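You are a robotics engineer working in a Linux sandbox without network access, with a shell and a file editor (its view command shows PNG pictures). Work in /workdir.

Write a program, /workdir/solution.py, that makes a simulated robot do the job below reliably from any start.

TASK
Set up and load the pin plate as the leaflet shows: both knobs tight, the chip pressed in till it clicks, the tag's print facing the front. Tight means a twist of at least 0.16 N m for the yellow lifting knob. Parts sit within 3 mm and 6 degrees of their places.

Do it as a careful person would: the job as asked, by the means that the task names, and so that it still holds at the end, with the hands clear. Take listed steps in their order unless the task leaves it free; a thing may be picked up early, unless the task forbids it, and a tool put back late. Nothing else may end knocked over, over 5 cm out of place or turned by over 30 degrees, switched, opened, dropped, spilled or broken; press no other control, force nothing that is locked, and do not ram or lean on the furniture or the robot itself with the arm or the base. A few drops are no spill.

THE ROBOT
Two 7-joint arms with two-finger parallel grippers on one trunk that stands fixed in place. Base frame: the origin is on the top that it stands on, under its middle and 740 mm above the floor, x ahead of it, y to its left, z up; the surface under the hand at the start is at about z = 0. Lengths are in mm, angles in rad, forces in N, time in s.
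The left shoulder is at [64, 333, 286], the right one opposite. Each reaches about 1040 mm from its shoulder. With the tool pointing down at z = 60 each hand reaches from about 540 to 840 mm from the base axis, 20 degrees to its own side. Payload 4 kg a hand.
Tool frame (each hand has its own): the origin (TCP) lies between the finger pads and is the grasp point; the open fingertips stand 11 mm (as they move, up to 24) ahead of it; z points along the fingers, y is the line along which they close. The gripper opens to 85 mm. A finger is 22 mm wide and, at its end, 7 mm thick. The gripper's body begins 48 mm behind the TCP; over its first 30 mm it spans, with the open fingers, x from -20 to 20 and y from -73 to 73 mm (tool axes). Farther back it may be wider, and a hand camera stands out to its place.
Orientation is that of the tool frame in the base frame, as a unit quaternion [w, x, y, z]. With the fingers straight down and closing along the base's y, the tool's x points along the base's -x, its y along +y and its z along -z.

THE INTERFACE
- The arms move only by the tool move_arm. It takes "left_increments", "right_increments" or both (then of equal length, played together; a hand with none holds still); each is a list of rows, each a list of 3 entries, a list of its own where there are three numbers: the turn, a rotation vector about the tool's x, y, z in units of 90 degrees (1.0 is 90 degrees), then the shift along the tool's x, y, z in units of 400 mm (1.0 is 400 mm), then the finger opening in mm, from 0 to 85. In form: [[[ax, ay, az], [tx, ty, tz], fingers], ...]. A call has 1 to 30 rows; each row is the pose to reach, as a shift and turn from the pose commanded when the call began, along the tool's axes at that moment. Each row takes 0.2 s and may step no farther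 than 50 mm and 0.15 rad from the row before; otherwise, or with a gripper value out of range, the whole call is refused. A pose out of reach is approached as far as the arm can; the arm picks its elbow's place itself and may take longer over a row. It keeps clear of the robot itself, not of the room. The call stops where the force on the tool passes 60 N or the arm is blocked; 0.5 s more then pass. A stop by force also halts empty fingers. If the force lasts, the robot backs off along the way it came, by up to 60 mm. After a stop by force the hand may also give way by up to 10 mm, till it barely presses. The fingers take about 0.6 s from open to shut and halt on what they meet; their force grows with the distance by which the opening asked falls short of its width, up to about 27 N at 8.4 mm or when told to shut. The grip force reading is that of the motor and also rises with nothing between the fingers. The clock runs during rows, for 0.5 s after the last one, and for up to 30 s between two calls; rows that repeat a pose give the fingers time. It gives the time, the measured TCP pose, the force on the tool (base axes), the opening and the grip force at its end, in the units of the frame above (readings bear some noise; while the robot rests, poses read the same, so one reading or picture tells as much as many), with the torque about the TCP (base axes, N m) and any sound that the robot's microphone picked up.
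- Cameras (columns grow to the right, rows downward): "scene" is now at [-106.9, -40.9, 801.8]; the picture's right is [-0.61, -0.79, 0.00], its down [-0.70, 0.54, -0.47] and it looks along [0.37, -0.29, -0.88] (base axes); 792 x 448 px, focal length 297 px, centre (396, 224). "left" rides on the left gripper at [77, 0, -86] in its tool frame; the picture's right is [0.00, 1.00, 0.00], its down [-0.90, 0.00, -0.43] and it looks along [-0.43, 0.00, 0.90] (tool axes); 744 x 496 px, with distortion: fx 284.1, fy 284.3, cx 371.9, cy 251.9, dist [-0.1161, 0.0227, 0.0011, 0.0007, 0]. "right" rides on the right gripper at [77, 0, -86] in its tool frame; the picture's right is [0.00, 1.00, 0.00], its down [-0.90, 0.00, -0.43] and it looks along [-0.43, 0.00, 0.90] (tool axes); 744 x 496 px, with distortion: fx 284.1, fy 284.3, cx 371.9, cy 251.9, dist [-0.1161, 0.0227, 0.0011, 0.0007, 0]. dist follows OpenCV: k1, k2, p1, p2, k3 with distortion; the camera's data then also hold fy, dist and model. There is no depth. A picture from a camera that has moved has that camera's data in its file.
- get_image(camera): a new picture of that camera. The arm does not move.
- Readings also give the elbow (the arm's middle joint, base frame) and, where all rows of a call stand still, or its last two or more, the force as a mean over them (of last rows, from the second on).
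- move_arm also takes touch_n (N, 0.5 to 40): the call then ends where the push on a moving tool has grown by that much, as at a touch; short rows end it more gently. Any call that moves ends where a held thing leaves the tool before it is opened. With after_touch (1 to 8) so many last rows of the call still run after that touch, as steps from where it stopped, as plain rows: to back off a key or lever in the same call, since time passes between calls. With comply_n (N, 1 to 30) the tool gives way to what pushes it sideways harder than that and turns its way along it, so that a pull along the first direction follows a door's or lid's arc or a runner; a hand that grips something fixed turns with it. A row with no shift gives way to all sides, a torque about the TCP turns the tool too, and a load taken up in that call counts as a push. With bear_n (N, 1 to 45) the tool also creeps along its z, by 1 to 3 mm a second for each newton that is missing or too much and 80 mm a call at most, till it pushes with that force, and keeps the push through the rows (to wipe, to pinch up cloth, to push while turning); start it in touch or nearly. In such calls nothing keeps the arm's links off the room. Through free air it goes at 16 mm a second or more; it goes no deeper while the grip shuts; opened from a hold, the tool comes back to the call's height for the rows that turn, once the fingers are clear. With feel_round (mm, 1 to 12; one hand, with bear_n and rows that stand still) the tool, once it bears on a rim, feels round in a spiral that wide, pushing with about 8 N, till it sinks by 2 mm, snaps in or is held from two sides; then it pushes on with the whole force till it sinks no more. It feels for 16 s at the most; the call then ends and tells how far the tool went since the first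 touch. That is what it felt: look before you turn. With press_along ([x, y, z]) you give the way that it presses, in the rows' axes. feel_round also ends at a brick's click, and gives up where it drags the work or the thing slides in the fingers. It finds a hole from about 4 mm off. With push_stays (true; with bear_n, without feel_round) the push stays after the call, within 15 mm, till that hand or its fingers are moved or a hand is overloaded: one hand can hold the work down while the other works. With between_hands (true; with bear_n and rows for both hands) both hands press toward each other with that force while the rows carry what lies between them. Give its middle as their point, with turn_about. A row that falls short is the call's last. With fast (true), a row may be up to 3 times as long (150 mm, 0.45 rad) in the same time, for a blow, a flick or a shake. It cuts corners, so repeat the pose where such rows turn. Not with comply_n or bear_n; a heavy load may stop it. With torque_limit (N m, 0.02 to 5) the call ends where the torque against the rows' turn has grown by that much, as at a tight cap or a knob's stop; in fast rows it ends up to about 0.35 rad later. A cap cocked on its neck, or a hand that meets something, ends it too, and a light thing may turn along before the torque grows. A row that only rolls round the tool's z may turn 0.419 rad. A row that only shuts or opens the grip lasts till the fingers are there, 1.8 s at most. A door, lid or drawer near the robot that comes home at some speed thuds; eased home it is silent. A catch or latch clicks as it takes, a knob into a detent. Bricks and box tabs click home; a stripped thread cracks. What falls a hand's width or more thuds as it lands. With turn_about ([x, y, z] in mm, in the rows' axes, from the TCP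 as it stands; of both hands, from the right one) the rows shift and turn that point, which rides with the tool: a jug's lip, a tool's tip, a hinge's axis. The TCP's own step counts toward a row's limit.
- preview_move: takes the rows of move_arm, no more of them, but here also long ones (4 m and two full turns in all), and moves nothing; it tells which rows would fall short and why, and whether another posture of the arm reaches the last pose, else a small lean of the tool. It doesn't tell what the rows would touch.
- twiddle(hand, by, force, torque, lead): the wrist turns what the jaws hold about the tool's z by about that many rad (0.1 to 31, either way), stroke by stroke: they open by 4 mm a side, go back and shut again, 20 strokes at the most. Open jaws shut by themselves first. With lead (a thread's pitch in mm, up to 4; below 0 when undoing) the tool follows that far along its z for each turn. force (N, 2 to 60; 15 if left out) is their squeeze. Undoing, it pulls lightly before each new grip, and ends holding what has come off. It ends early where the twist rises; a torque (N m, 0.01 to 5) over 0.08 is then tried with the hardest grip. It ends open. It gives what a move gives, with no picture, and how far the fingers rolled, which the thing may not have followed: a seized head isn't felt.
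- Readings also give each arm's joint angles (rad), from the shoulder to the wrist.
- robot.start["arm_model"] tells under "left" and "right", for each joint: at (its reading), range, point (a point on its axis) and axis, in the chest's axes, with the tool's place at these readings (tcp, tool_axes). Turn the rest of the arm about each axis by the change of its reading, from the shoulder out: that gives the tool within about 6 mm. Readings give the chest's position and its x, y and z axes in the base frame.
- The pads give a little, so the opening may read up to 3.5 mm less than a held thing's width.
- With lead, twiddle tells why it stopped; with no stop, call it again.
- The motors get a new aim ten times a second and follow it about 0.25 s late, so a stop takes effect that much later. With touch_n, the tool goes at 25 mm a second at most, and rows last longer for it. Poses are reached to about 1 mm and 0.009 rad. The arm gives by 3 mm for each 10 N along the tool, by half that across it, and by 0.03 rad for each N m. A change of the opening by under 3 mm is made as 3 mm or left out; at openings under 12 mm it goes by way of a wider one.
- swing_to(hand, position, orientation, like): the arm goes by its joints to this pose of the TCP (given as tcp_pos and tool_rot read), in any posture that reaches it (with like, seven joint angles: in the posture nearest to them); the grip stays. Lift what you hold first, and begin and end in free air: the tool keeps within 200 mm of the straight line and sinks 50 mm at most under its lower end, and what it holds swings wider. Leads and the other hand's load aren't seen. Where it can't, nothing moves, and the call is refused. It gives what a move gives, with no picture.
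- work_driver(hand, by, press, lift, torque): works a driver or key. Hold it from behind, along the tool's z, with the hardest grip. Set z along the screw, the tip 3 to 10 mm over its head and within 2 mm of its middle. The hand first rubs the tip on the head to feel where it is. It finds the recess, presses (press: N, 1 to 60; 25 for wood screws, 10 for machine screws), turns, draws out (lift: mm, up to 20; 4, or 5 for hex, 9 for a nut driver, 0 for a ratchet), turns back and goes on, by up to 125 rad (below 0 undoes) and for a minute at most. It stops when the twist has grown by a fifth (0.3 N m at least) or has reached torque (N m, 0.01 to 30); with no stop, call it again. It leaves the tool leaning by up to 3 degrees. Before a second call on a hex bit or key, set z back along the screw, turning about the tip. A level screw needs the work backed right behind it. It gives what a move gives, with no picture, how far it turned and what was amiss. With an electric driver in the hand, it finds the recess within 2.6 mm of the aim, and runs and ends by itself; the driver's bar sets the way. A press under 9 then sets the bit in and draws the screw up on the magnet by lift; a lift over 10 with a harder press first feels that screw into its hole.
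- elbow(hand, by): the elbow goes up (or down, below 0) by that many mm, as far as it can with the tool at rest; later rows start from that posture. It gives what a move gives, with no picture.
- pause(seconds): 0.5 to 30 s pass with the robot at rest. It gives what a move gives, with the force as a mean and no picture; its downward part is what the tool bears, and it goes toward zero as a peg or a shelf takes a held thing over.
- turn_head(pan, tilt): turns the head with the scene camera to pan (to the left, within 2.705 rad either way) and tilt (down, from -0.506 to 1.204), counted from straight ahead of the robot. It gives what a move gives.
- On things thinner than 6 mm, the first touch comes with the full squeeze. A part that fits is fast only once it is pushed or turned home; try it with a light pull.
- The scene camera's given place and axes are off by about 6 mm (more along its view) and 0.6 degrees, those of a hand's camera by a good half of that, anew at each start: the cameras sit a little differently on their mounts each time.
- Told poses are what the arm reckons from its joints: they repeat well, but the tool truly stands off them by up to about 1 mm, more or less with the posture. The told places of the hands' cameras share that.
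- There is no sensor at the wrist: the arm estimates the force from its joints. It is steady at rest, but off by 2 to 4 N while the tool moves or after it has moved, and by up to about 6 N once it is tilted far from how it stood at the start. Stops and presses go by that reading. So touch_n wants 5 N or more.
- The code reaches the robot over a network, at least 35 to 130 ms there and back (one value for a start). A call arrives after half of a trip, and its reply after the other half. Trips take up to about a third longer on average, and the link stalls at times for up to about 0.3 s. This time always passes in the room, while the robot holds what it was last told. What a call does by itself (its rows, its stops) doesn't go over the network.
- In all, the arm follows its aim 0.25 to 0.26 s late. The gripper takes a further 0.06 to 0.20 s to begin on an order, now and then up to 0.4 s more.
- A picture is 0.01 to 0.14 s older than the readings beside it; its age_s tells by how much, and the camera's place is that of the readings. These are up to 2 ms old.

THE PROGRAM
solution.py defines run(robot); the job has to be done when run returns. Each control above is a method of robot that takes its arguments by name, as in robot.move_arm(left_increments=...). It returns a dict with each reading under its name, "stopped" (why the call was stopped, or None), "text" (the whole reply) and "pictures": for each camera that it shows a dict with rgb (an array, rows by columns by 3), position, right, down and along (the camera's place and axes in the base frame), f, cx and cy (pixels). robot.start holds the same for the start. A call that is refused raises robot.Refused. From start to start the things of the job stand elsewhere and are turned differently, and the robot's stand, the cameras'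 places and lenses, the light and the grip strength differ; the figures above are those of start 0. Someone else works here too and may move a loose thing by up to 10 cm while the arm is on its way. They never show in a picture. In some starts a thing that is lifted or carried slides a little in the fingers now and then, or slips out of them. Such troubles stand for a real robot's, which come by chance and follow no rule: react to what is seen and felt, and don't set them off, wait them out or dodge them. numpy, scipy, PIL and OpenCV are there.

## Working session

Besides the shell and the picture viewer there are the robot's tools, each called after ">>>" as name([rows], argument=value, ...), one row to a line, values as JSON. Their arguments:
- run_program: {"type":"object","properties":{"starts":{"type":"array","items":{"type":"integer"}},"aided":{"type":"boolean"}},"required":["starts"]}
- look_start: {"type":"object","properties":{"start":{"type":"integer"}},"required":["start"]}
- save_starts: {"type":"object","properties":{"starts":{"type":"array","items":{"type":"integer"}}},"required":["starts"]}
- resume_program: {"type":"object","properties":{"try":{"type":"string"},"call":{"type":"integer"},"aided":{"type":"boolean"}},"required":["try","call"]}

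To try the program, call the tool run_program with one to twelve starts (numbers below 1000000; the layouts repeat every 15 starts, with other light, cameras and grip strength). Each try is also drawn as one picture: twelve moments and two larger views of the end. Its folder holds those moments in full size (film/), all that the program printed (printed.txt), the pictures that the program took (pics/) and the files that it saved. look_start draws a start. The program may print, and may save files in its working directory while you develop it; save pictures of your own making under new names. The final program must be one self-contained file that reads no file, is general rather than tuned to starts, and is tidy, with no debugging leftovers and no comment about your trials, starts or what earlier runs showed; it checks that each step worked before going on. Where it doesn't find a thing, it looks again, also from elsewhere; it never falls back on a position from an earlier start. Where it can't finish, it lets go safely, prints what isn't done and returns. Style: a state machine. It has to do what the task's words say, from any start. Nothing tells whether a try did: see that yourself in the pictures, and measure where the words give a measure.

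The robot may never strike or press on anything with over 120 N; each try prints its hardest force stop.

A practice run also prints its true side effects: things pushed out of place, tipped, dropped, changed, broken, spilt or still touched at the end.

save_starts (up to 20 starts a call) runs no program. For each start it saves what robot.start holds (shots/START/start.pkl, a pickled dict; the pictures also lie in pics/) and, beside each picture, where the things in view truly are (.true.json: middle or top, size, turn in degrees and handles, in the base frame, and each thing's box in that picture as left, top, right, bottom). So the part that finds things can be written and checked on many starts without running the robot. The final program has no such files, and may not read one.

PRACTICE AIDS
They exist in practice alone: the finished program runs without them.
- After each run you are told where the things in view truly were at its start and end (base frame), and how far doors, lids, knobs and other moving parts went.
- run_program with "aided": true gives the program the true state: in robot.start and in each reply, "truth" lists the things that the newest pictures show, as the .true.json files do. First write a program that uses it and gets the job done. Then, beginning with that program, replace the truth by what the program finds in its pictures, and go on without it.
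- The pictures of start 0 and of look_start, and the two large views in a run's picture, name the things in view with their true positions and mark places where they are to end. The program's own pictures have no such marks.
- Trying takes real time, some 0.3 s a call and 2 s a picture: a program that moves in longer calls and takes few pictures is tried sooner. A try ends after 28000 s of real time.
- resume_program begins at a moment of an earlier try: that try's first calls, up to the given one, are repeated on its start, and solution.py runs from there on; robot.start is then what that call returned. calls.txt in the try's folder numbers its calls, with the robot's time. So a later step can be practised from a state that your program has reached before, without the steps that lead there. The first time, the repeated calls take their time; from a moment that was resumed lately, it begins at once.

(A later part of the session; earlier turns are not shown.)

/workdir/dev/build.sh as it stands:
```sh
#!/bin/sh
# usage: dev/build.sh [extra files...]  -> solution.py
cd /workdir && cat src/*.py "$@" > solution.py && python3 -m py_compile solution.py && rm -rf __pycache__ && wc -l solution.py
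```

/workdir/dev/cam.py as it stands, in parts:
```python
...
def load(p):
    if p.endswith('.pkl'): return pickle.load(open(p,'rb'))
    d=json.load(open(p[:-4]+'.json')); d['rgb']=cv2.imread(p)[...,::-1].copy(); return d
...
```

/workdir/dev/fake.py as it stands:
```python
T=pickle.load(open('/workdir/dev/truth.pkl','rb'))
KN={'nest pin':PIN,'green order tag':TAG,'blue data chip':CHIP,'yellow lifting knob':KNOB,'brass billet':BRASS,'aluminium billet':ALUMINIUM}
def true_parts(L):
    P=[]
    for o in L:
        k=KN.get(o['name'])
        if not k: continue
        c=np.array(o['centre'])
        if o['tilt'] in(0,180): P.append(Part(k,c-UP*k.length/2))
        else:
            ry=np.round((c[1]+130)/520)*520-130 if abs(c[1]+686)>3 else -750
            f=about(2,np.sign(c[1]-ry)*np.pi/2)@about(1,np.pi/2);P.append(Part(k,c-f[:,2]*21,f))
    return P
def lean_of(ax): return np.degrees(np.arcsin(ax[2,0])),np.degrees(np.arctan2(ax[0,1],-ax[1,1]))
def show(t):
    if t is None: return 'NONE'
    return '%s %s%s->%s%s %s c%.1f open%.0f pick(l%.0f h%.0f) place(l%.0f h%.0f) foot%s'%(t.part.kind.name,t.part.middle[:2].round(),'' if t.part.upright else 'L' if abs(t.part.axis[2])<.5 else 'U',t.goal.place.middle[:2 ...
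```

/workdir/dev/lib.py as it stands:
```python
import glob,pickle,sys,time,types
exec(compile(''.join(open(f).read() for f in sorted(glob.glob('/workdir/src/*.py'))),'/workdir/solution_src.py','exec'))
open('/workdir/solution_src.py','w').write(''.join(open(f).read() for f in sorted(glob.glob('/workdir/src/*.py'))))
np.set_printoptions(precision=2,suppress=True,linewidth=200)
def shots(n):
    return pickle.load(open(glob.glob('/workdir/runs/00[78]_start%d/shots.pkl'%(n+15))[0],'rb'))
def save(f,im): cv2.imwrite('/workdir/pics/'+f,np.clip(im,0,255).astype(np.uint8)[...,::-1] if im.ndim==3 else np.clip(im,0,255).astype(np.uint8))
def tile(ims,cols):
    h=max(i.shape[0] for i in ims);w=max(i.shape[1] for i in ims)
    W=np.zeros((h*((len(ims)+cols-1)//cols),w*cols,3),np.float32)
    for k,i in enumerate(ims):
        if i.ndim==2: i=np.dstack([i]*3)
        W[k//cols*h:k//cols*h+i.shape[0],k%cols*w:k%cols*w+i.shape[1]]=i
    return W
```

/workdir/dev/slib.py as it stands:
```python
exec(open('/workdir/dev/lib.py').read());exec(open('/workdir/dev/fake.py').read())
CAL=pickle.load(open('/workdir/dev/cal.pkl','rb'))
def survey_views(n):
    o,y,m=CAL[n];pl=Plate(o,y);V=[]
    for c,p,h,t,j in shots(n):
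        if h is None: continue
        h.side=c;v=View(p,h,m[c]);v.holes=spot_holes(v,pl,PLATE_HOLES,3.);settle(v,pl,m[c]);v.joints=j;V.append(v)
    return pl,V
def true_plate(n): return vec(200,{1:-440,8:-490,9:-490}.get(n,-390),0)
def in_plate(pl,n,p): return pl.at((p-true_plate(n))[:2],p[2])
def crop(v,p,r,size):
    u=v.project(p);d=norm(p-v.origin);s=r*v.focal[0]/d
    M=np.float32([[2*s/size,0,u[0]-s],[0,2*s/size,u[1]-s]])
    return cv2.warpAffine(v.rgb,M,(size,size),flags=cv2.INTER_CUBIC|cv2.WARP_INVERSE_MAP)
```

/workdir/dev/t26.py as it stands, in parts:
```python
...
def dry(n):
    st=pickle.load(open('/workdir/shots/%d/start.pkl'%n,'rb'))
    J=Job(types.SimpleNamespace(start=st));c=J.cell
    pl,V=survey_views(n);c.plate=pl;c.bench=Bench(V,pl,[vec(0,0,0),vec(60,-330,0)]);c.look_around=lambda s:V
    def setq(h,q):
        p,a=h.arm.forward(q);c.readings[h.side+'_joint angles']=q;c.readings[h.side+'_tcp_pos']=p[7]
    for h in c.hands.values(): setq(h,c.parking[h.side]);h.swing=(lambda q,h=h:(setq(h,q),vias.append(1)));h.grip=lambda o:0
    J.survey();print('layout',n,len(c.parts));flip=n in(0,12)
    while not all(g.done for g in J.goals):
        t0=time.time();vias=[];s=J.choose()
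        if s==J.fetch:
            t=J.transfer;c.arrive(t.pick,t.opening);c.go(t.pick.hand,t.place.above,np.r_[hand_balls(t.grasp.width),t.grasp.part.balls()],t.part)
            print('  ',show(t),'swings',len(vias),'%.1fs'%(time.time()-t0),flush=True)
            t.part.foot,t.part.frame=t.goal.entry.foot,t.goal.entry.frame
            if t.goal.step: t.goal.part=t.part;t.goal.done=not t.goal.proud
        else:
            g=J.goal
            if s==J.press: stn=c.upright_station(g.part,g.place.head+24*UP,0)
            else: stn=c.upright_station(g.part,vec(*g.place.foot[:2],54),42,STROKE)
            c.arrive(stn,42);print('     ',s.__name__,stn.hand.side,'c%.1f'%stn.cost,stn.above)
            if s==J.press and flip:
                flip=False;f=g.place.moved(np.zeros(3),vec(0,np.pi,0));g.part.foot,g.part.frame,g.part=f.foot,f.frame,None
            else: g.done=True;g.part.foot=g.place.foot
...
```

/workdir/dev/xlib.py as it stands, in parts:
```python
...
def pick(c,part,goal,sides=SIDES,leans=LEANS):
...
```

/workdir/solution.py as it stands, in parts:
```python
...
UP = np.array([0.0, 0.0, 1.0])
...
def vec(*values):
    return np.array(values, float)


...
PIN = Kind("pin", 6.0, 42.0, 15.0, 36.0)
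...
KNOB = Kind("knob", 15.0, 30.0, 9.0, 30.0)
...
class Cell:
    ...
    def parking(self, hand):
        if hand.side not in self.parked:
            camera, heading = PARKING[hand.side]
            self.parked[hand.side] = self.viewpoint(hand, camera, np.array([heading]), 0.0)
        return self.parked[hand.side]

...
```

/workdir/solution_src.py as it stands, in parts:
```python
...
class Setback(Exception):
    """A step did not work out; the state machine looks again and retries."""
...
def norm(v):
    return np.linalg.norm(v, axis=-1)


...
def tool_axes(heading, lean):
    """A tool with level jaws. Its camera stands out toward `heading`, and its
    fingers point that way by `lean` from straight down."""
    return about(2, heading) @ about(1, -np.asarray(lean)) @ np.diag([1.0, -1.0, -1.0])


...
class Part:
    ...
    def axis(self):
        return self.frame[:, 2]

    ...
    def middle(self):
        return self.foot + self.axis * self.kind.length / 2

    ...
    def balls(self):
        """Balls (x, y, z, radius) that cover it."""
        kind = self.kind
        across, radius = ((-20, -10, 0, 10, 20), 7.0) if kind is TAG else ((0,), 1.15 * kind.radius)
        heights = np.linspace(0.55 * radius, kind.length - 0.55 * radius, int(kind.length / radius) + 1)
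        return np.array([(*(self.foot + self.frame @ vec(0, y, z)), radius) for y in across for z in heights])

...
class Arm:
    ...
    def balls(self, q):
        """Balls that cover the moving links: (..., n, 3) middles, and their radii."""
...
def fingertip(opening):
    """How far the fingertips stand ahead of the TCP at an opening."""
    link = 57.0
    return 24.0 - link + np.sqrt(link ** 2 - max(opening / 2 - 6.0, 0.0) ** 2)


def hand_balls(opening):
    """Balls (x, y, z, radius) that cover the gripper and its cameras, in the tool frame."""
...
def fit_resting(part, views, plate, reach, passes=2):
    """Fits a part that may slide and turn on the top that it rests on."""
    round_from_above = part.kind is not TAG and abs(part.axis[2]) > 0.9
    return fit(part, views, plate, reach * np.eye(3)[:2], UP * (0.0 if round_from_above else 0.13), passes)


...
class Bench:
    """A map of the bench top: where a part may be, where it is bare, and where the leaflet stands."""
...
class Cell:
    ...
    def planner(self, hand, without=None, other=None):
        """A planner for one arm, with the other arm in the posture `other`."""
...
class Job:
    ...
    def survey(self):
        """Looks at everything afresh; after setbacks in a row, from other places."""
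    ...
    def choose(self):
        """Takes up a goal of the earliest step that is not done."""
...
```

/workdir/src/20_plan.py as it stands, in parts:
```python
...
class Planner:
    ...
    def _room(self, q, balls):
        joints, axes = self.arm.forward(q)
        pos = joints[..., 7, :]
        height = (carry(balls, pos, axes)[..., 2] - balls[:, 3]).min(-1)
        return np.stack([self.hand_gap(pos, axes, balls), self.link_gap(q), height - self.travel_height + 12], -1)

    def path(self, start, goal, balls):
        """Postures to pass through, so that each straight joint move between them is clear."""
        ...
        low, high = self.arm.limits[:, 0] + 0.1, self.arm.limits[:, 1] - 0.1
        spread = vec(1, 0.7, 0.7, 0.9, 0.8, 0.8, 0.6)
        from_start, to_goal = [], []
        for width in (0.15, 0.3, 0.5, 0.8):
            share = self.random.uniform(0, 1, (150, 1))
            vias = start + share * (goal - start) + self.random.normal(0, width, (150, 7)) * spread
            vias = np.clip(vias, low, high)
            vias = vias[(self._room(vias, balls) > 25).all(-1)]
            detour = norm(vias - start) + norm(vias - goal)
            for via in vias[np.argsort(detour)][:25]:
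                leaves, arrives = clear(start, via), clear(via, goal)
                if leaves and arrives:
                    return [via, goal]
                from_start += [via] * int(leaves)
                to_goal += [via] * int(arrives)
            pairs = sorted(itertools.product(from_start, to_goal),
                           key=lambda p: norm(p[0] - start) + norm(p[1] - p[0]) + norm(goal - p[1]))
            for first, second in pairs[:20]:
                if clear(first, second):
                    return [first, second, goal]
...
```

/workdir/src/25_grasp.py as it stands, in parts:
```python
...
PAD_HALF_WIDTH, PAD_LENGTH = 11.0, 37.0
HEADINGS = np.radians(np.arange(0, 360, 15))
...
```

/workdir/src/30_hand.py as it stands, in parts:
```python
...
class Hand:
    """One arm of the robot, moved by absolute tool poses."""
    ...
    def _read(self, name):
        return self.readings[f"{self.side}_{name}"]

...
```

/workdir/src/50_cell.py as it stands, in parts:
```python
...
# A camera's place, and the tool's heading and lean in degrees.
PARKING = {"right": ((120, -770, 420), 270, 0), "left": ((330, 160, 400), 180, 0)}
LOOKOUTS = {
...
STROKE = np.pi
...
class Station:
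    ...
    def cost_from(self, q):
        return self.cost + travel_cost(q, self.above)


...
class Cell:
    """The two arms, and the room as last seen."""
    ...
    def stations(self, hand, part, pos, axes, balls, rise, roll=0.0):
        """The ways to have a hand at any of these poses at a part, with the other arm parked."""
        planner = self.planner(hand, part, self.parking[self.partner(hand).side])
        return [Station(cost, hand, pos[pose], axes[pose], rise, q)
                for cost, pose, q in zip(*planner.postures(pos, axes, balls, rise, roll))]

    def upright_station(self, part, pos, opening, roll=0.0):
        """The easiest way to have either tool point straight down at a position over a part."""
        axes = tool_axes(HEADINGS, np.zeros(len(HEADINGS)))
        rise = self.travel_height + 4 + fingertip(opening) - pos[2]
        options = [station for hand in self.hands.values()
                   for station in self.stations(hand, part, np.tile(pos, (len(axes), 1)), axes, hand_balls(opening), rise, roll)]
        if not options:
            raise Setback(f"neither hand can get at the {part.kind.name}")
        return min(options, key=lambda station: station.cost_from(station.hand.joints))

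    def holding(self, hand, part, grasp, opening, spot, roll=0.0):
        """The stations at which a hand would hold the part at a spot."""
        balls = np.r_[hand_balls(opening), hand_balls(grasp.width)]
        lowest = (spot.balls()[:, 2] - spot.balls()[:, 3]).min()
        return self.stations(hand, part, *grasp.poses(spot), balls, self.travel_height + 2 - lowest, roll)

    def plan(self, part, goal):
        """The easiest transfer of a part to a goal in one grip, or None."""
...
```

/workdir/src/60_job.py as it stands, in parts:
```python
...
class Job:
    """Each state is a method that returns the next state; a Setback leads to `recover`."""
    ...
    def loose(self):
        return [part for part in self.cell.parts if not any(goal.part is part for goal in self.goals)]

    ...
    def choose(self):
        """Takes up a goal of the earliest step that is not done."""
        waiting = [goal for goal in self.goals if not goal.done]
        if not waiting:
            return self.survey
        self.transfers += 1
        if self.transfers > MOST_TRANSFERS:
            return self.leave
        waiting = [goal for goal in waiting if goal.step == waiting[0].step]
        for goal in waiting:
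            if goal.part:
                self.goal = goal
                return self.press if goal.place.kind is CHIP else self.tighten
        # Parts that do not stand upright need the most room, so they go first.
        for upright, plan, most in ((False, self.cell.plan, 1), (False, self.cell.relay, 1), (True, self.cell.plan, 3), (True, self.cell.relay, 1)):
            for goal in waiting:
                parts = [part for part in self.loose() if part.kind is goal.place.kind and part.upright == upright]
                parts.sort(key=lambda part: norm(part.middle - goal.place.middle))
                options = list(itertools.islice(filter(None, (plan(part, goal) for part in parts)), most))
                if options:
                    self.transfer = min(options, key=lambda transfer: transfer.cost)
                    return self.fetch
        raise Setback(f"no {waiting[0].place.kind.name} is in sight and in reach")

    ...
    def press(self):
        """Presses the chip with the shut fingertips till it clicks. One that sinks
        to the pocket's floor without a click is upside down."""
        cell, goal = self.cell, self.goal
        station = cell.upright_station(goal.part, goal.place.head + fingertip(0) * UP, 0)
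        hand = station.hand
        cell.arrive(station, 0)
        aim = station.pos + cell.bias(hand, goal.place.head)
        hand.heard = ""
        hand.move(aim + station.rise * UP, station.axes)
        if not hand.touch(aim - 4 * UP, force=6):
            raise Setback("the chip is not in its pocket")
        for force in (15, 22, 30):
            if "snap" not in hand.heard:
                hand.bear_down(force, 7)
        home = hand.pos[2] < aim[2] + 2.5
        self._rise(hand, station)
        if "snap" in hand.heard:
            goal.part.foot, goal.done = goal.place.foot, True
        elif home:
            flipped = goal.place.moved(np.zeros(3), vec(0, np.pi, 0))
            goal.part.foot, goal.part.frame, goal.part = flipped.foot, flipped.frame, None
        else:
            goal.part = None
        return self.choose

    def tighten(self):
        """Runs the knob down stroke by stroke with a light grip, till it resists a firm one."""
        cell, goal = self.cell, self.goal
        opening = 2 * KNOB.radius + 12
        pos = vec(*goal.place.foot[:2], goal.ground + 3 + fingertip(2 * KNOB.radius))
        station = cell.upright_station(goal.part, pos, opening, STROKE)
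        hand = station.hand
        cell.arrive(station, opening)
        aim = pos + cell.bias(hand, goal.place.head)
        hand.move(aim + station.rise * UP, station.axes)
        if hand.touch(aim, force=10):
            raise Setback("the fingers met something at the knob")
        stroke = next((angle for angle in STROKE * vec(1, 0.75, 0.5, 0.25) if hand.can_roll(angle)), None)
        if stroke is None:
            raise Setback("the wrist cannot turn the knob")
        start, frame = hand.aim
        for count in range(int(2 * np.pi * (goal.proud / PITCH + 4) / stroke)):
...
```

```bash
cd /workdir && python3 - <<'EOF'
def sub(p,a,b):
    s=open(p).read();assert s.count(a)==1,(p,a,s.count(a));open(p,'w').write(s.replace(a,b))
s=open('src/50_cell.py').read()
a=s.index("    def upright_station(");b=s.index("    def holding(")
s=s[:a]+'''    def tip_station(self, part, point, width, opening, leans=(0.0,), roll=0.0):
        """The easiest way to bring either hand's fingertips, as they stand at `width`, down to a point at a part."""
        options = []
        for hand, lean in itertools.product(self.hands.values(), leans):
            axes = tool_axes(HEADINGS, np.full(len(HEADINGS), lean))
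            pos = point - axes @ vec(-PAD_HALF_WIDTH * np.sign(lean), 0, fingertip(width))
            for station in self.stations(hand, part, pos, axes, hand_balls(opening), self.travel_height + 4 - point[2], roll):
                options.append((station.cost_from(hand.joints) + 4 * abs(lean), station))
        if not options:
            raise Setback(f"neither hand can get at the {part.kind.name}")
        return min(options, key=lambda option: option[0])[1]

'''+s[b:]
open('src/50_cell.py','w').write(s)
sub('src/60_job.py',"station = cell.upright_station(goal.part, goal.place.head + fingertip(0) * UP, 0)","station = cell.tip_station(goal.part, goal.place.head, 0, 0, np.radians([0, -10, 10, -20, 20]))")
sub('src/60_job.py',"""        pos = vec(*goal.place.foot[:2], goal.ground + 3 + fingertip(2 * KNOB.radius))
        station = cell.upright_station(goal.part, pos, opening, STROKE)
""","""        station = cell.tip_station(goal.part, vec(*goal.place.foot[:2], goal.ground + 3), 2 * KNOB.radius, opening, roll=STROKE)
""")
sub('src/60_job.py',"aim = pos + cell.bias(hand, goal.place.head)","aim = station.pos + cell.bias(hand, goal.place.head)")
sub('dev/t26.py',"c.upright_station(g.part,g.place.head+24*UP,0)","c.tip_station(g.part,g.place.head,0,0,np.radians([0,-10,10,-20,20]))")
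sub('dev/t26.py',"c.upright_station(g.part,vec(*g.place.foot[:2],54),42,STROKE)","c.tip_station(g.part,vec(*g.place.foot[:2],g.ground+3),29.2,41.2,roll=STROKE)")
sub('dev/t26.py',"stn.cost,stn.above)","stn.cost,np.round(lean_of(stn.axes)),stn.above)")
EOF
cat > dev/trace.py <<'EOF'


# ======== development tracing (not part of the final program)
import pickle, time, types
np.set_printoptions(precision=2, suppress=True, linewidth=250)
LOG = open('log.txt', 'a')
COUNT = [0]
def log(*a):
    print(*a, file=LOG, flush=True)
_print = print
def print(*a, **k):
    _print(*a, **k)
    if 'file' not in k: log('PRINT', *a)
def lean_of(ax): return np.degrees(np.arcsin(ax[2,0])),np.degrees(np.arctan2(ax[0,1],-ax[1,1]))
def show(t):
    return '%s %s%s->%s%s %s c%.1f open%.0f pick(l%.0f h%.0f) place(l%.0f h%.0f) foot%s'%(t.part.kind.name,t.part.middle.round(1),'' if t.part.upright else 'L' if abs(t.part.axis[2])<.5 else 'U',t.goal.place.middle.round(1),'' if t.goal.step else ' RELAY'+('' if t.goal.place.upright else ' lying'),t.pick.hand.side,t.cost,t.opening,*lean_of(t.pick.axes),*lean_of(t.place.axes),t.grasp.part.foot)
TRUTH = [None]
def truth_near(p, d=45):
    t = TRUTH[0] or []; t = t['things'] if isinstance(t, dict) else t
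    return [(o['name'], o['centre'], o['tilt'], o['yaw']) for o in t if norm(np.array(o['centre']) - p) < d and 'plate' not in o['name'] and 'rack' not in o['name']]
_call = Hand.call
def call(self, control, **a):
    r = _call(self, control, **a); COUNT[0] += 1
    if 'truth' in r: TRUTH[0] = r['truth']
    opts = {k: v for k, v in a.items() if k in ('touch_n', 'bear_n', 'feel_round', 'torque_limit')}
    rows = a.get(self.side + '_increments')
    extra = [l for l in r['text'].split('\n') if l and not l.startswith(('stopped', 'left_', 'right_', 'chest', 'head', 'clock', 'truth', 'left joints', 'right joints'))]
    if control == 'get_image':
        p = r['pictures'][self.side]
        log('    %d t%.0f picture %d' % (COUNT[0], r['clock'], len(PICS)), self.side, 'truth', truth_near(self.pos - 20 * UP, 90) if len(truth_near(self.pos - 20 * UP, 90)) < 3 else '...')
        PICS.append(1)
        pickle.dump((self.side, p, types.SimpleNamespace(pos=self.pos, axes=self.axes, opening=self.opening, side=self.side), r.get('truth')), open('p%03d.pkl' % (len(PICS) - 1), 'wb'))
    else:
        log('    %d t%.0f' % (COUNT[0], r['clock']), control[:5], self.side[0], len(rows) if rows else '', opts or '', 'pos', self.pos, 'F', self.force, 'T', np.array(self._read('ft_torque')), 'op', self.opening, 'gf', self._read('gripper_force'), 'q', self.joints if control == 'swing_to' or opts else '', r['stopped'] or '', ' | '.join(extra)[:300])
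    return r
PICS = []
Hand.call = call
def traced(name):
    f = getattr(Job, name)
    def g(self):
        t0 = time.process_time()
        log(name.upper() + (' ' + show(self.transfer) if name == 'fetch' else ''))
        try:
            return f(self)
        finally:
            if name == 'survey':
                log('  plate', self.cell.plate, self.cell.mounts, self.cell.bench and self.cell.bench.leaflet)
                log('  parts', [(p.kind.name[:3], p.middle.round().astype(int).tolist(), round(p.axis[2])) for p in self.cell.parts])
                log('  done', [int(g.done) for g in self.goals], 'cpu %.1f' % (time.process_time() - t0))
            if name == 'choose':
                c = self.cell
                pickle.dump(dict(plate=(c.plate.origin, c.plate.yaw), mounts=c.mounts, bench=c.bench.__dict__, parts=[(p.kind.name, p.foot, p.frame) for p in c.parts],
                    goals=[(g.place.kind.name, g.place.foot, g.done, c.parts.index(g.part) if g.part else None) for g in self.goals]), open('state%04d.pkl' % COUNT[0], 'wb'))
    g.__name__ = name
    setattr(Job, name, g)
for _n in 'survey choose fetch lift carry seat thread release press tighten recover leave'.split():
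    if hasattr(Job, _n): traced(_n)
_bias = Cell.bias
def bias(self, hand, point):
    b = _bias(self, hand, point); log('  bias', b, 'at', point); return b
Cell.bias = bias
_sp = Job._sight_part
def sight_part(self, views, reach):
    was = self.transfer.part.middle
    try:
        return _sp(self, views, reach)
    finally:
        p = self.transfer.part
        log('  sighted', p.middle, 'moved', p.middle - was, 'score %.2f' % fit_resting(p, views[-1:], self.cell.plate, 1)[1], truth_near(was, 20))
Job._sight_part = sight_part
_sg = Job._sighting
def sighting(self, goal, views):
    r = _sg(self, goal, views)
    if len(views) == 1 or r[1] > 0.2: log('  sighting', goal.place.kind.name, goal.place.middle, 'score %.2f' % r[1], r[0].middle - goal.place.middle, truth_near(goal.place.middle, 20) if len(views) == 1 else '')
    return r
Job._sighting = sighting
EOF
(OPENBLAS_NUM_THREADS=1 python3 dev/t26.py 8 3 4 5 6 7 > /tmp/d0.txt 2>&1 &  OPENBLAS_NUM_THREADS=1 python3 dev/t26.py 10 11 12 13 14 > /tmp/d1.txt 2>&1; wait); cat /tmp/d0.txt /tmp/d1.txt | grep -v "^   pin [^L]*$"
```

```text
layout 8 20
   chip [ 162. -232.]->[ 267. -363.] left c1.3 open36 pick(l22 h-165) place(l22 h-135) foot[-14.   0.  34.] swings 3 2.0s
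      press left c0.1 [  10. -120.] [ 1.23  1.13 -0.    0.61 -0.14  1.29  0.9 ]
   tag [ 171. -751.]->[ 133. -613.] right c0.9 open15 pick(l0 h-90) place(l0 h-90) foot[ 0.  0. 40.] swings 3 1.0s
   knob [   9. -745.]->[ 201. -621.] right c0.6 open41 pick(l0 h-105) place(l0 h-75) foot[ 0.  0. 27.] swings 2 0.9s
      tighten right c0.1 [  0. -30.] [-1.12  0.37  0.    2.2  -0.    0.57  0.6 ]
   knob [  79. -229.]->[246. -90.] RELAY left c1.6 open41 pick(l-11 h105) place(l-11 h165) foot[ 4.  0. 28.] swings 4 1.7s
   knob [246. -90.]->[ 201. -361.] left c2.0 open41 pick(l0 h-150) place(l0 h-30) foot[ 0.  0. 27.] swings 2 0.3s
      tighten left c0.5 [ 0. 60.] [ 1.37  1.2  -0.    0.46  0.    1.48 -2.42]
   brass billet [ 176. -835.]->[ 155. -439.] right c3.2 open44 pick(l-22 h-150) place(l-22 h-60) foot[20.  0. 55.] swings 3 1.9s
   aluminium billet [ 153. -131.]->[ 247. -439.] left c2.3 open56 pick(l45 h180) place(l45 h-120) foot[-35.   0.  45.] swings 4 2.7s
   aluminium billet [ 114. -692.]->[ 155. -543.] right c1.9 open56 pick(l-11 h-90) place(l-11 h-60) foot[13.  0. 55.] swings 3 1.2s
   brass billet [  55. -424.]->[ 247. -543.] right c3.2 open44 pick(l-45 h-75) place(l-45 h-120) foot[35.  0. 47.] swings 3 0.7s
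layout 3 20
SETBACK the right arm has no clear way
layout 4 20
   knob [  33. -135.]->[ 201. -260.] left c2.0 open41 pick(l0 h-60) place(l0 h0) foot[ 0.  0. 27.] swings 4 0.3s
      tighten left c0.1 [ 0. 90.] [ 1.5   0.89  0.35  1.16 -0.3   1.13 -2.71]
   tag [ 171. -650.]->[ 133. -512.] right c1.6 open15 pick(l-22 h-90) place(l-22 h-90) foot[14.  0. 40.] swings 3 0.5s
   chip [ 173. -137.]->[ 267. -262.] left c0.8 open36 pick(l0 h135) place(l0 h135) foot[-2.  0. 35.] swings 3 1.7s
      press left c0.0 [  0. 135.] [ 1.23  0.93 -0.    1.04  0.    1.17  2.69]
   knob [  18. -510.]->[196. -42.] RELAY right c2.9 open41 pick(l-22 h-90) place(l-22 h-30) foot[ 8.  0. 28.] swings 4 1.4s
   knob [196. -42.]->[ 201. -520.] right c3.0 open41 pick(l0 h45) place(l0 h-45) foot[ 0.  0. 27.] swings 3 0.2s
      tighten right c1.1 [ 0. 45.] [-1.84  0.53 -1.21  2.42  0.84  0.7   0.76]
   brass billet [333. -57.]->[ 155. -338.] left c2.4 open44 pick(l45 h-150) place(l45 h-120) foot[-35.   0.  47.] swings 4 2.5s
   aluminium billet [ 358. -246.]->[ 155. -442.] left c2.3 open56 pick(l45 h-120) place(l45 h-135) foot[-35.   0.  45.] swings 2 2.6s
   aluminium billet [ 363. -686.]->[ 247. -338.] right c2.6 open56 pick(l-11 h-75) place(l-11 h0) foot[13.  0. 55.] swings 3 1.1s
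   brass billet [ 280. -774.]->[ 247. -442.] right c2.7 open44 pick(l-11 h-60) place(l-11 h-60) foot[10.  0. 57.] swings 2 1.2s
layout 5 20
   pin [ 295. -716.]L->[ 132. -338.] right c3.8 open24 pick(l-34 h-89) place(l56 h180) foot[-20.   0.  39.] swings 3 0.3s
   knob [  58. -153.]->[ 201. -260.] left c2.0 open41 pick(l0 h180) place(l0 h-0) foot[ 0.  0. 27.] swings 4 0.5s
      tighten left c0.1 [ 0. 90.] [ 1.5   0.9   0.35  1.16 -0.3   1.14 -2.71]
   tag [ 171. -650.]->[ 133. -512.] right c1.6 open15 pick(l-22 h-90) place(l-22 h-90) foot[14.  0. 40.] swings 3 0.4s
   chip [ 177. -124.]->[ 267. -262.] left c0.8 open36 pick(l0 h135) place(l0 h135) foot[-2.  0. 35.] swings 3 1.7s
      press left c0.0 [  0. 135.] [ 1.23  0.93 -0.    1.04  0.    1.17  2.69]
   knob [  45. -559.]->[ 201. -520.] right c4.9 open41 pick(l0 h-75) place(l0 h-30) foot[ 0.  0. 27.] swings 3 0.1s
      tighten right c1.1 [ 0. 45.] [-1.84  0.53 -1.21  2.42  0.84  0.7   0.76]
   brass billet [144.  12.]->[ 155. -338.] left c2.4 open44 pick(l45 h180) place(l45 h-120) foot[-35.   0.  47.] swings 4 2.2s
   aluminium billet [ 341. -293.]->[ 155. -442.] left c2.2 open56 pick(l45 h-120) place(l45 h-135) foot[-35.   0.  45.] swings 2 2.5s
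   aluminium billet [   9. -783.]->[ 247. -338.] right c2.8 open56 pick(l-11 h-120) place(l-11 h-0) foot[13.  0. 55.] swings 3 1.1s
   brass billet [ 158. -776.]->[ 247. -442.] right c2.7 open44 pick(l-11 h-105) place(l-11 h-60) foot[10.  0. 57.] swings 2 1.1s
layout 6 20
   knob [  94. -119.]->[ 200. -260.] left c2.0 open41 pick(l0 h-60) place(l0 h-0) foot[ 0.  0. 27.] swings 3 0.3s
      tighten left c0.1 [ 0. 90.] [ 1.5   0.9   0.35  1.16 -0.3   1.14 -2.72]
   tag [ 170. -650.]->[ 132. -512.] right c1.6 open15 pick(l-22 h-90) place(l-22 h-90) foot[14.  0. 40.] swings 3 0.4s
   chip [ 170. -125.]->[ 266. -262.] left c0.8 open36 pick(l0 h135) place(l0 h135) foot[-2.  0. 35.] swings 3 1.7s
      press left c0.0 [  0. 135.] [ 1.23  0.93 -0.    1.04  0.    1.17  2.69]
   knob [  34. -531.]->[274. -46.] RELAY right c2.6 open41 pick(l-22 h-90) place(l-22 h-30) foot[ 8.  0. 28.] swings 4 1.5s
   knob [274. -46.]->[ 200. -520.] right c2.9 open41 pick(l0 h30) place(l0 h-45) foot[ 0.  0. 27.] swings 3 0.3s
      tighten right c1.2 [ 0. 45.] [-1.84  0.53 -1.21  2.43  0.84  0.7   0.77]
   brass billet [ 317. -292.]->[ 154. -338.] left c2.4 open44 pick(l45 h-135) place(l45 h-150) foot[-35.   0.  47.] swings 3 2.6s
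   aluminium billet [  48. -205.]->[ 154. -442.] left c2.4 open56 pick(l45 h-165) place(l45 h-135) foot[-35.   0.  45.] swings 4 2.2s
   aluminium billet [ 107. -724.]->[ 246. -338.] right c2.6 open56 pick(l-22 h-75) place(l-22 h-0) foot[22.  0. 53.] swings 3 1.1s
   brass billet [ 334. -534.]->[ 246. -442.] right c2.1 open44 pick(l-11 h-60) place(l-11 h-60) foot[10.  0. 57.] swings 2 1.3s
layout 7 20
   pin [ 296. -198.]L->[ 354. -348.] RELAY lying left c2.4 open24 pick(l11 h-92) place(l11 h-90) foot[-22.   0.  17.] swings 2 3.7s
   pin [ 354. -348.]L->[ 131. -338.] right c3.9 open24 pick(l-34 h-90) place(l56 h180) foot[-20.   0.  39.] swings 4 0.3s
   knob [ -39. -187.]->[ 199. -260.] left c2.2 open41 pick(l0 h165) place(l0 h-0) foot[ 0.  0. 27.] swings 5 0.6s
      tighten left c0.1 [ 0. 90.] [ 1.5   0.9   0.35  1.16 -0.3   1.14 -2.72]
   tag [ 169. -650.]->[ 131. -512.] right c1.6 open15 pick(l-22 h-90) place(l-22 h-90) foot[14.  0. 40.] swings 3 0.4s
   chip [ 171. -131.]->[ 265. -263.] left c0.8 open36 pick(l0 h135) place(l0 h135) foot[-2.  0. 35.] swings 3 1.7s
      press left c0.0 [  0. 135.] [ 1.24  0.93 -0.    1.04  0.    1.17  2.69]
   knob [  84. -526.]->[ 354. -326.] RELAY right c3.6 open41 pick(l-22 h-15) place(l-22 h-45) foot[ 8.  0. 28.] swings 4 1.0s
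   knob [ 354. -326.]->[ 199. -520.] right c2.7 open41 pick(l0 h0) place(l0 h-45) foot[ 0.  0. 27.] swings 2 0.2s
      tighten right c1.2 [ 0. 45.] [-1.85  0.53 -1.21  2.43  0.84  0.7   0.77]
   brass billet [ 343. -231.]->[ 153. -338.] left c2.5 open44 pick(l45 h-135) place(l45 h-150) foot[-35.   0.  47.] swings 3 2.4s
   aluminium billet [  83. -237.]->[ 153. -442.] left c2.7 open56 pick(l45 h-135) place(l45 h-135) foot[-35.   0.  45.] swings 4 2.0s
   aluminium billet [ 145. -812.]->[ 245. -338.] right c2.8 open56 pick(l-22 h-135) place(l-22 h-0) foot[22.  0. 53.] swings 3 1.1s
   brass billet [ 337. -772.]->[ 245. -442.] right c2.7 open44 pick(l-11 h-135) place(l-11 h-60) foot[10.  0. 57.] swings 2 1.2s
layout 10 20
   knob [ 135. -215.]->[ 199. -261.] left c2.9 open41 pick(l0 h90) place(l0 h-0) foot[ 0.  0. 27.] swings 4 0.6s
      tighten left c0.1 [ 0. 90.] [ 1.5   0.9   0.35  1.16 -0.3   1.13 -2.72]
   tag [ 168. -650.]->[ 131. -512.] right c1.6 open15 pick(l-22 h-90) place(l-22 h-90) foot[14.  0. 40.] swings 3 0.5s
   chip [ 171. -131.]->[ 265. -263.] left c0.8 open36 pick(l0 h135) place(l0 h135) foot[-2.  0. 35.] swings 3 1.8s
      press left c0.0 [  0. 135.] [ 1.24  0.93 -0.    1.04  0.    1.17  2.69]
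   knob [  43. -616.]->[ 199. -521.] right c2.6 open41 pick(l0 h-90) place(l0 h-30) foot[ 0.  0. 27.] swings 4 0.2s
      tighten right c1.2 [ 0. 45.] [-1.85  0.53 -1.21  2.43  0.84  0.7   0.77]
   brass billet [327. -23.]->[ 153. -338.] left c2.5 open44 pick(l45 h-150) place(l45 h-150) foot[-35.   0.  47.] swings 4 2.8s
   aluminium billet [152.  73.]->[ 153. -442.] left c3.1 open56 pick(l45 h165) place(l45 h-135) foot[-35.   0.  45.] swings 3 2.2s
   aluminium billet [  65. -418.]->[ 245. -339.] right c3.5 open56 pick(l-56 h-105) place(l-56 h-60) foot[40.  0. 38.] swings 3 0.7s
   brass billet [ 238. -771.]->[ 245. -443.] right c2.4 open44 pick(l-11 h-90) place(l-11 h-60) foot[10.  0. 57.] swings 2 1.2s
layout 11 20
   knob [  58. -193.]->[ 201. -260.] left c2.3 open41 pick(l0 h135) place(l0 h-0) foot[ 0.  0. 27.] swings 4 0.8s
      tighten left c0.1 [ 0. 90.] [ 1.5   0.9   0.35  1.16 -0.3   1.14 -2.71]
   tag [ 170. -650.]->[ 133. -512.] right c1.6 open15 pick(l-22 h-90) place(l-22 h-90) foot[14.  0. 40.] swings 3 0.4s
   chip [ 176. -117.]->[ 267. -262.] left c0.8 open36 pick(l0 h135) place(l0 h135) foot[-2.  0. 35.] swings 3 1.8s
      press left c0.0 [  0. 135.] [ 1.23  0.93 -0.    1.04  0.    1.17  2.69]
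   knob [  88. -667.]->[ 201. -520.] right c2.1 open41 pick(l0 h-75) place(l0 h-15) foot[ 0.  0. 27.] swings 4 0.2s
      tighten right c1.1 [ 0. 45.] [-1.84  0.53 -1.21  2.42  0.84  0.7   0.76]
   brass billet [334. -72.]->[ 155. -338.] left c2.4 open44 pick(l45 h-150) place(l45 h-120) foot[-35.   0.  47.] swings 4 2.6s
   aluminium billet [299.  11.]->[ 155. -442.] left c2.8 open56 pick(l34 h-150) place(l34 h-135) foot[-28.   0.  50.] swings 3 2.2s
   aluminium billet [  63. -422.]->[ 247. -338.] right c3.5 open56 pick(l-45 h-105) place(l-45 h-60) foot[35.  0. 45.] swings 3 0.7s
   brass billet [ 162. -847.]->[ 247. -442.] right c2.6 open44 pick(l-11 h-120) place(l-11 h-60) foot[10.  0. 57.] swings 2 1.2s
layout 12 20
   knob [  91. -162.]->[ 201. -260.] left c2.4 open41 pick(l0 h-135) place(l0 h-0) foot[ 0.  0. 27.] swings 4 0.6s
      tighten left c0.1 [ 0. 90.] [ 1.5   0.9   0.35  1.16 -0.3   1.14 -2.71]
   tag [ 171. -650.]->[ 133. -512.] right c1.6 open15 pick(l-22 h-90) place(l-22 h-90) foot[14.  0. 40.] swings 3 0.4s
   chip [  97. -123.]->[ 267. -262.] left c1.0 open36 pick(l0 h150) place(l0 h165) foot[-2.  0. 35.] swings 3 1.4s
      press left c0.0 [  0. 165.] [ 1.23  0.93 -0.    1.04  0.    1.17  2.17]
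   chip [ 267. -262.]U->[ 356. -326.] RELAY lying left c3.2 open36 pick(l56 h-150) place(l-34 h90) foot[-2.  0. 20.] swings 4 1.0s
   chip [ 356. -326.]L->[ 267. -262.] right c3.4 open36 pick(l34 h90) place(l-56 h-0) foot[19.  0. 31.] swings 5 0.3s
      press left c0.0 [  0. 135.] [ 1.23  0.93 -0.    1.04  0.    1.17  2.69]
   knob [ 119. -665.]->[ 201. -520.] right c2.0 open41 pick(l0 h-75) place(l0 h-45) foot[ 0.  0. 27.] swings 3 0.1s
      tighten right c1.1 [ 0. 45.] [-1.84  0.54 -1.21  2.42  0.84  0.7   0.76]
   brass billet [ 314. -446.]->[ 155. -338.] left c2.7 open44 pick(l45 h-105) place(l45 h-120) foot[-35.   0.  47.] swings 3 2.2s
   aluminium billet [  21. -202.]->[ 155. -442.] left c2.5 open56 pick(l45 h-150) place(l45 h-135) foot[-35.   0.  45.] swings 4 2.2s
   aluminium billet [ 114. -781.]->[ 247. -338.] right c2.7 open56 pick(l-22 h-105) place(l-22 h-0) foot[22.  0. 53.] swings 3 1.1s
   brass billet [91. 71.]->[ 247. -442.] right c3.5 open44 pick(l-11 h45) place(l-11 h-60) foot[10.  0. 57.] swings 2 1.1s
layout 13 20
SETBACK the right arm has no clear way
layout 14 20
   knob [  66. -143.]->[ 200. -260.] left c1.9 open41 pick(l0 h-105) place(l0 h-0) foot[ 0.  0. 27.] swings 4 0.6s
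      tighten left c0.1 [ 0. 90.] [ 1.5   0.9   0.35  1.16 -0.3   1.14 -2.72]
   tag [ 169. -650.]->[ 131. -512.] right c1.7 open15 pick(l-11 h-90) place(l-11 h-90) foot[ 8.  0. 41.] swings 3 0.4s
   chip [ 172. -131.]->[ 266. -262.] left c0.8 open36 pick(l0 h135) place(l0 h135) foot[-2.  0. 35.] swings 3 1.7s
      press left c0.0 [  0. 135.] [ 1.23  0.93 -0.    1.04  0.    1.17  2.69]
   knob [  -1. -607.]->[ 199. -520.] right c2.7 open41 pick(l0 h-90) place(l0 h-15) foot[ 0.  0. 27.] swings 4 0.2s
      tighten right c1.2 [ 0. 45.] [-1.85  0.53 -1.21  2.43  0.84  0.7   0.77]
   brass billet [126.  36.]->[ 154. -338.] left c2.7 open44 pick(l45 h180) place(l45 h-135) foot[-35.   0.  47.] swings 4 2.2s
   aluminium billet [ 354. -197.]->[ 154. -442.] left c2.3 open56 pick(l34 h-135) place(l34 h-135) foot[-28.   0.  50.] swings 3 2.6s
   aluminium billet [  83. -565.]->[ 246. -338.] right c2.5 open56 pick(l-22 h-75) place(l-22 h-0) foot[22.  0. 53.] swings 4 1.1s
   brass billet [ 112. -749.]->[ 246. -442.] right c2.5 open44 pick(l-11 h-105) place(l-11 h-60) foot[10.  0. 57.] swings 2 1.2s
```

```bash
cd /workdir && cat > dev/t30.py <<'EOF'
exec(open('/workdir/dev/slib.py').read())
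n=int(sys.argv[1])
st=pickle.load(open('/workdir/shots/%d/start.pkl'%n,'rb'))
J=Job(types.SimpleNamespace(start=st));c=J.cell
pl,V=survey_views(n);c.plate=pl;c.bench=Bench(V,pl,[vec(0,0,0),vec(60,-330,0)]);c.look_around=lambda s:V
J.survey();J.choose();t=J.transfer;print(show(t));print(c.bench.leaflet,[(p.kind.name,p.middle) for p in c.parts if p.kind not in(PIN,)])
h=t.pick.hand
P=c.planner(h,t.part,c.parking['left']);balls=np.r_[hand_balls(t.grasp.width),t.grasp.part.balls()]
print(c.parking['right'],t.pick.above,t.place.above)
print(P._room(np.array([c.parking['right'],t.pick.above,t.place.above]),balls))
print(P.path(c.parking['right'],t.pick.above,hand_balls(24)))
print(P.path(t.pick.above,t.place.above,balls))
print(P._room(np.linspace(t.pick.above,t.place.above,20),balls))
EOF
OPENBLAS_NUM_THREADS=1 python3 dev/t30.py 3;OPENBLAS_NUM_THREADS=1 python3 dev/t30.py 13
```

```text
pin [ 213. -113.]->[ 130. -339.] right c5.6 open24 pick(l56 h-90) place(l56 h180) foot[-24.   0.  32.]
(array([ -51.64, -404.79,   -0.21]), np.float64(-0.07853981633974483), np.float64(216.99999999999997)) [('tag', array([ 169.11, -650.9 ,   26.79])), ('brass billet', array([   3.11, -666.03,   29.79])), ('brass billet', array([  75.81, -226.86,   29.79])), ('aluminium billet', array([ 141.79, -773.5 ,   29.79])), ('aluminium billet', array([250.34,   3.35,  29.79])), ('knob', array([  35.95, -604.78,   14.79])), ('knob', array([  10.98, -200.85,   14.79])), ('chip', array([ 178.06, -126.3 ,   25.79]))]
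[-1.38  0.15  0.    1.61 -0.    1.38 -0.37] [ 1.48  0.92  0.35  1.64  0.09  1.54 -2.74] [ 0.51  0.86  0.77  2.24 -0.28  1.25 -2.55]
[[248.2  224.43 233.21]
 [ 42.39  54.91  14.  ]
 [  1.29  32.6   14.  ]]
None
[array([ 1.25,  0.93,  0.55,  2.02, -0.01,  1.4 , -2.75]), array([ 0.51,  0.86,  0.77,  2.24, -0.28,  1.25, -2.55])]
[[ 42.39  54.91  14.  ]
 [ 33.47  27.36  13.36]
 [ 31.63   5.31  12.85]
 [ 35.87  -8.65  12.48]
 [ 45.83 -12.17  12.22]
 [ 58.63  -4.79  12.07]
 [ 69.19  11.51  12.  ]
 [ 75.13  33.86  12.01]
 [ 82.92  59.84  12.08]
 [ 91.79  85.49  12.21]
 [ 86.76  98.73  12.37]
 [ 76.6   91.9   12.57]
 [ 66.55  84.88  12.78]
 [ 56.64  77.7   13.  ]
 [ 46.87  70.37  13.21]
 [ 37.27  62.93  13.42]
 [ 27.87  55.4   13.61]
 [ 18.7   47.81  13.77]
 [  9.81  40.19  13.91]
 [  1.29  32.6   14.  ]]
pin [ 215. -110.]->[ 133. -336.] right c5.3 open24 pick(l56 h-90) place(l56 h180) foot[-24.   0.  32.]
(array([ -43.62, -317.39,   -0.07]), np.float64(0.061086523819801536), np.float64(215.99999999999997)) [('tag', array([ 171.02, -648.46,   26.93])), ('brass billet', array([ 345.62, -492.07,   29.93])), ('brass billet', array([161.5 ,  38.36,  29.93])), ('aluminium billet', array([ 257.54, -778.15,   29.93])), ('aluminium billet', array([254.  ,  -4.56,  29.93])), ('knob', array([  34.8 , -555.84,   14.93])), ('knob', array([ 106.85, -191.32,   14.93])), ('chip', array([ 176.71, -147.55,   25.93]))]
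[-1.38  0.15  0.    1.61 -0.    1.38 -0.37] [ 1.47  0.92  0.35  1.62  0.09  1.54 -2.74] [ 0.52  0.87  0.77  2.23 -0.28  1.26 -2.56]
[[248.3  219.48 233.21]
 [ 42.28  52.5   14.  ]
 [  3.45  33.71  14.  ]]
None
[array([ 1.25,  0.94,  0.55,  2.01, -0.01,  1.4 , -2.75]), array([ 0.52,  0.87,  0.77,  2.23, -0.28,  1.26, -2.56])]
[[ 42.28  52.5   14.  ]
 [ 33.31  24.86  13.36]
 [ 31.48   2.66  12.87]
 [ 35.75 -11.45  12.5 ]
 [ 45.77 -15.01  12.25]
 [ 58.63  -7.54  12.11]
 [ 69.11   8.93  12.05]
 [ 75.08  31.42  12.07]
 [ 82.9   57.51  12.14]
 [ 91.79  83.34  12.27]
 [ 88.96  99.91  12.44]
 [ 78.72  93.06  12.64]
 [ 68.62  86.02  12.85]
 [ 58.65  78.81  13.06]
 [ 48.85  71.47  13.28]
 [ 39.23  64.02  13.48]
 [ 29.83  56.48  13.66]
 [ 20.69  48.88  13.81]
 [ 11.87  41.28  13.92]
 [  3.45  33.71  14.  ]]
```

```bash
cd /workdir && ls runs/015_start15 runs/015_start15/pics | head -50; head -5 runs/015_start15/calls.txt; df -h /workdir | tail -1; python3 - <<'EOF'
def sub(p,a,b):
    s=open(p).read();assert s.count(a)==1,(p,a,s.count(a));open(p,'w').write(s.replace(a,b))
sub('src/50_cell.py','"left": ((330, 160, 400), 180, 0)','"left": ((330, 400, 420), 180, 0)')
sub('src/60_job.py',"""        for upright, plan, most in ((False, self.cell.plan, 1), (False, self.cell.relay, 1), (True, self.cell.plan, 3), (True, self.cell.relay, 1)):
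            for goal in waiting:
                parts = [part for part in self.loose() if part.kind is goal.place.kind and part.upright == upright]
                parts.sort(key=lambda part: norm(part.middle - goal.place.middle))
                options = list(itertools.islice(filter(None, (plan(part, goal) for part in parts)), most))
                if options:
                    self.transfer = min(options, key=lambda transfer: transfer.cost)
                    return self.fetch
""","""        for upright, plan, goal in itertools.product((False, True), (self.cell.plan, self.cell.relay), waiting):
            parts = [part for part in self.loose() if part.kind is goal.place.kind and part.upright == upright]
            options = [transfer for part in parts if (transfer := plan(part, goal))]
            if options:
                self.transfer = min(options, key=lambda transfer: transfer.cost)
                return self.fetch
""")
sub('src/20_plan.py',"""            detour = norm(vias - start) + norm(vias - goal)
            for via in vias[np.argsort(detour)][:25]:
""","""            detour = norm(vias - start) + norm(vias - goal)
            drawn_in = [vec(end[0], 0.15, 0, 1.6, 0, 1.4, end[6]) for end in (start, goal)]
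            for via in [*vias[np.argsort(detour)][:25], *drawn_in]:
""")
EOF
python3 --version; OPENBLAS_NUM_THREADS=1 python3 dev/t30.py 3 | head -9
```

```text
runs/015_start15:
calls.txt
film
film.png
log.txt
pics
printed.txt
shots.pkl
solution.py

runs/015_start15/pics:
141_right.json
141_right.png
148_right.json
148_right.png
158_right.json
158_right.png
172_right.json
172_right.png
186_right.json
186_right.png
200_right.json
200_right.png
213_right.json
213_right.png
227_right.json
227_right.png
241_right.json
241_right.png
254_right.json
254_right.png
268_right.json
268_right.png
282_right.json
282_right.png
295_right.json
295_right.png
309_right.json
309_right.png
322_right.json
322_right.png
336_right.json
336_right.png
350_right.json
350_right.png
457_right.json
457_right.png
1 3.4 s swing_to
2 5.3 s swing_to
3 5.4 s get_image
4 8.9 s swing_to
5 9.0 s get_image
/dev/vda        252G  2.4G   79G   3% /
Python 3.13.15
pin [ 285. -633.]->[ 130. -339.] right c4.1 open24 pick(l56 h-135) place(l56 h180) foot[-24.   0.  32.]
(array([ -51.64, -404.79,   -0.21]), np.float64(-0.07853981633974483), np.float64(216.99999999999997)) [('tag', array([ 169.11, -650.9 ,   26.79])), ('brass billet', array([   3.11, -666.03,   29.79])), ('brass billet', array([  75.81, -226.86,   29.79])), ('aluminium billet', array([ 141.79, -773.5 ,   29.79])), ('aluminium billet', array([250.34,   3.35,  29.79])), ('knob', array([  35.95, -604.78,   14.79])), ('knob', array([  10.98, -200.85,   14.79])), ('chip', array([ 178.06, -126.3 ,   25.79]))]
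[-1.38  0.15  0.    1.61 -0.    1.38 -0.37] [-0.    0.83  0.38  1.93  0.68  1.05 -2.55] [ 0.27  0.76  0.41  2.23 -0.13  1.19 -2.84]
[[248.2  224.43 233.21]
 [ 42.39 179.02  14.  ]
 [  1.29  34.71  14.  ]]
[array([-0.  ,  0.83,  0.38,  1.93,  0.68,  1.05, -2.55])]
[array([ 0.2 ,  0.72,  0.47,  2.1 ,  0.46,  1.09, -2.68]), array([ 0.27,  0.76,  0.41,  2.23, -0.13,  1.19, -2.84])]
[[ 42.39 179.02  14.  ]
```

```bash
cd /workdir && dev/build.sh dev/trace.py
```

```text
1747 solution.py
```

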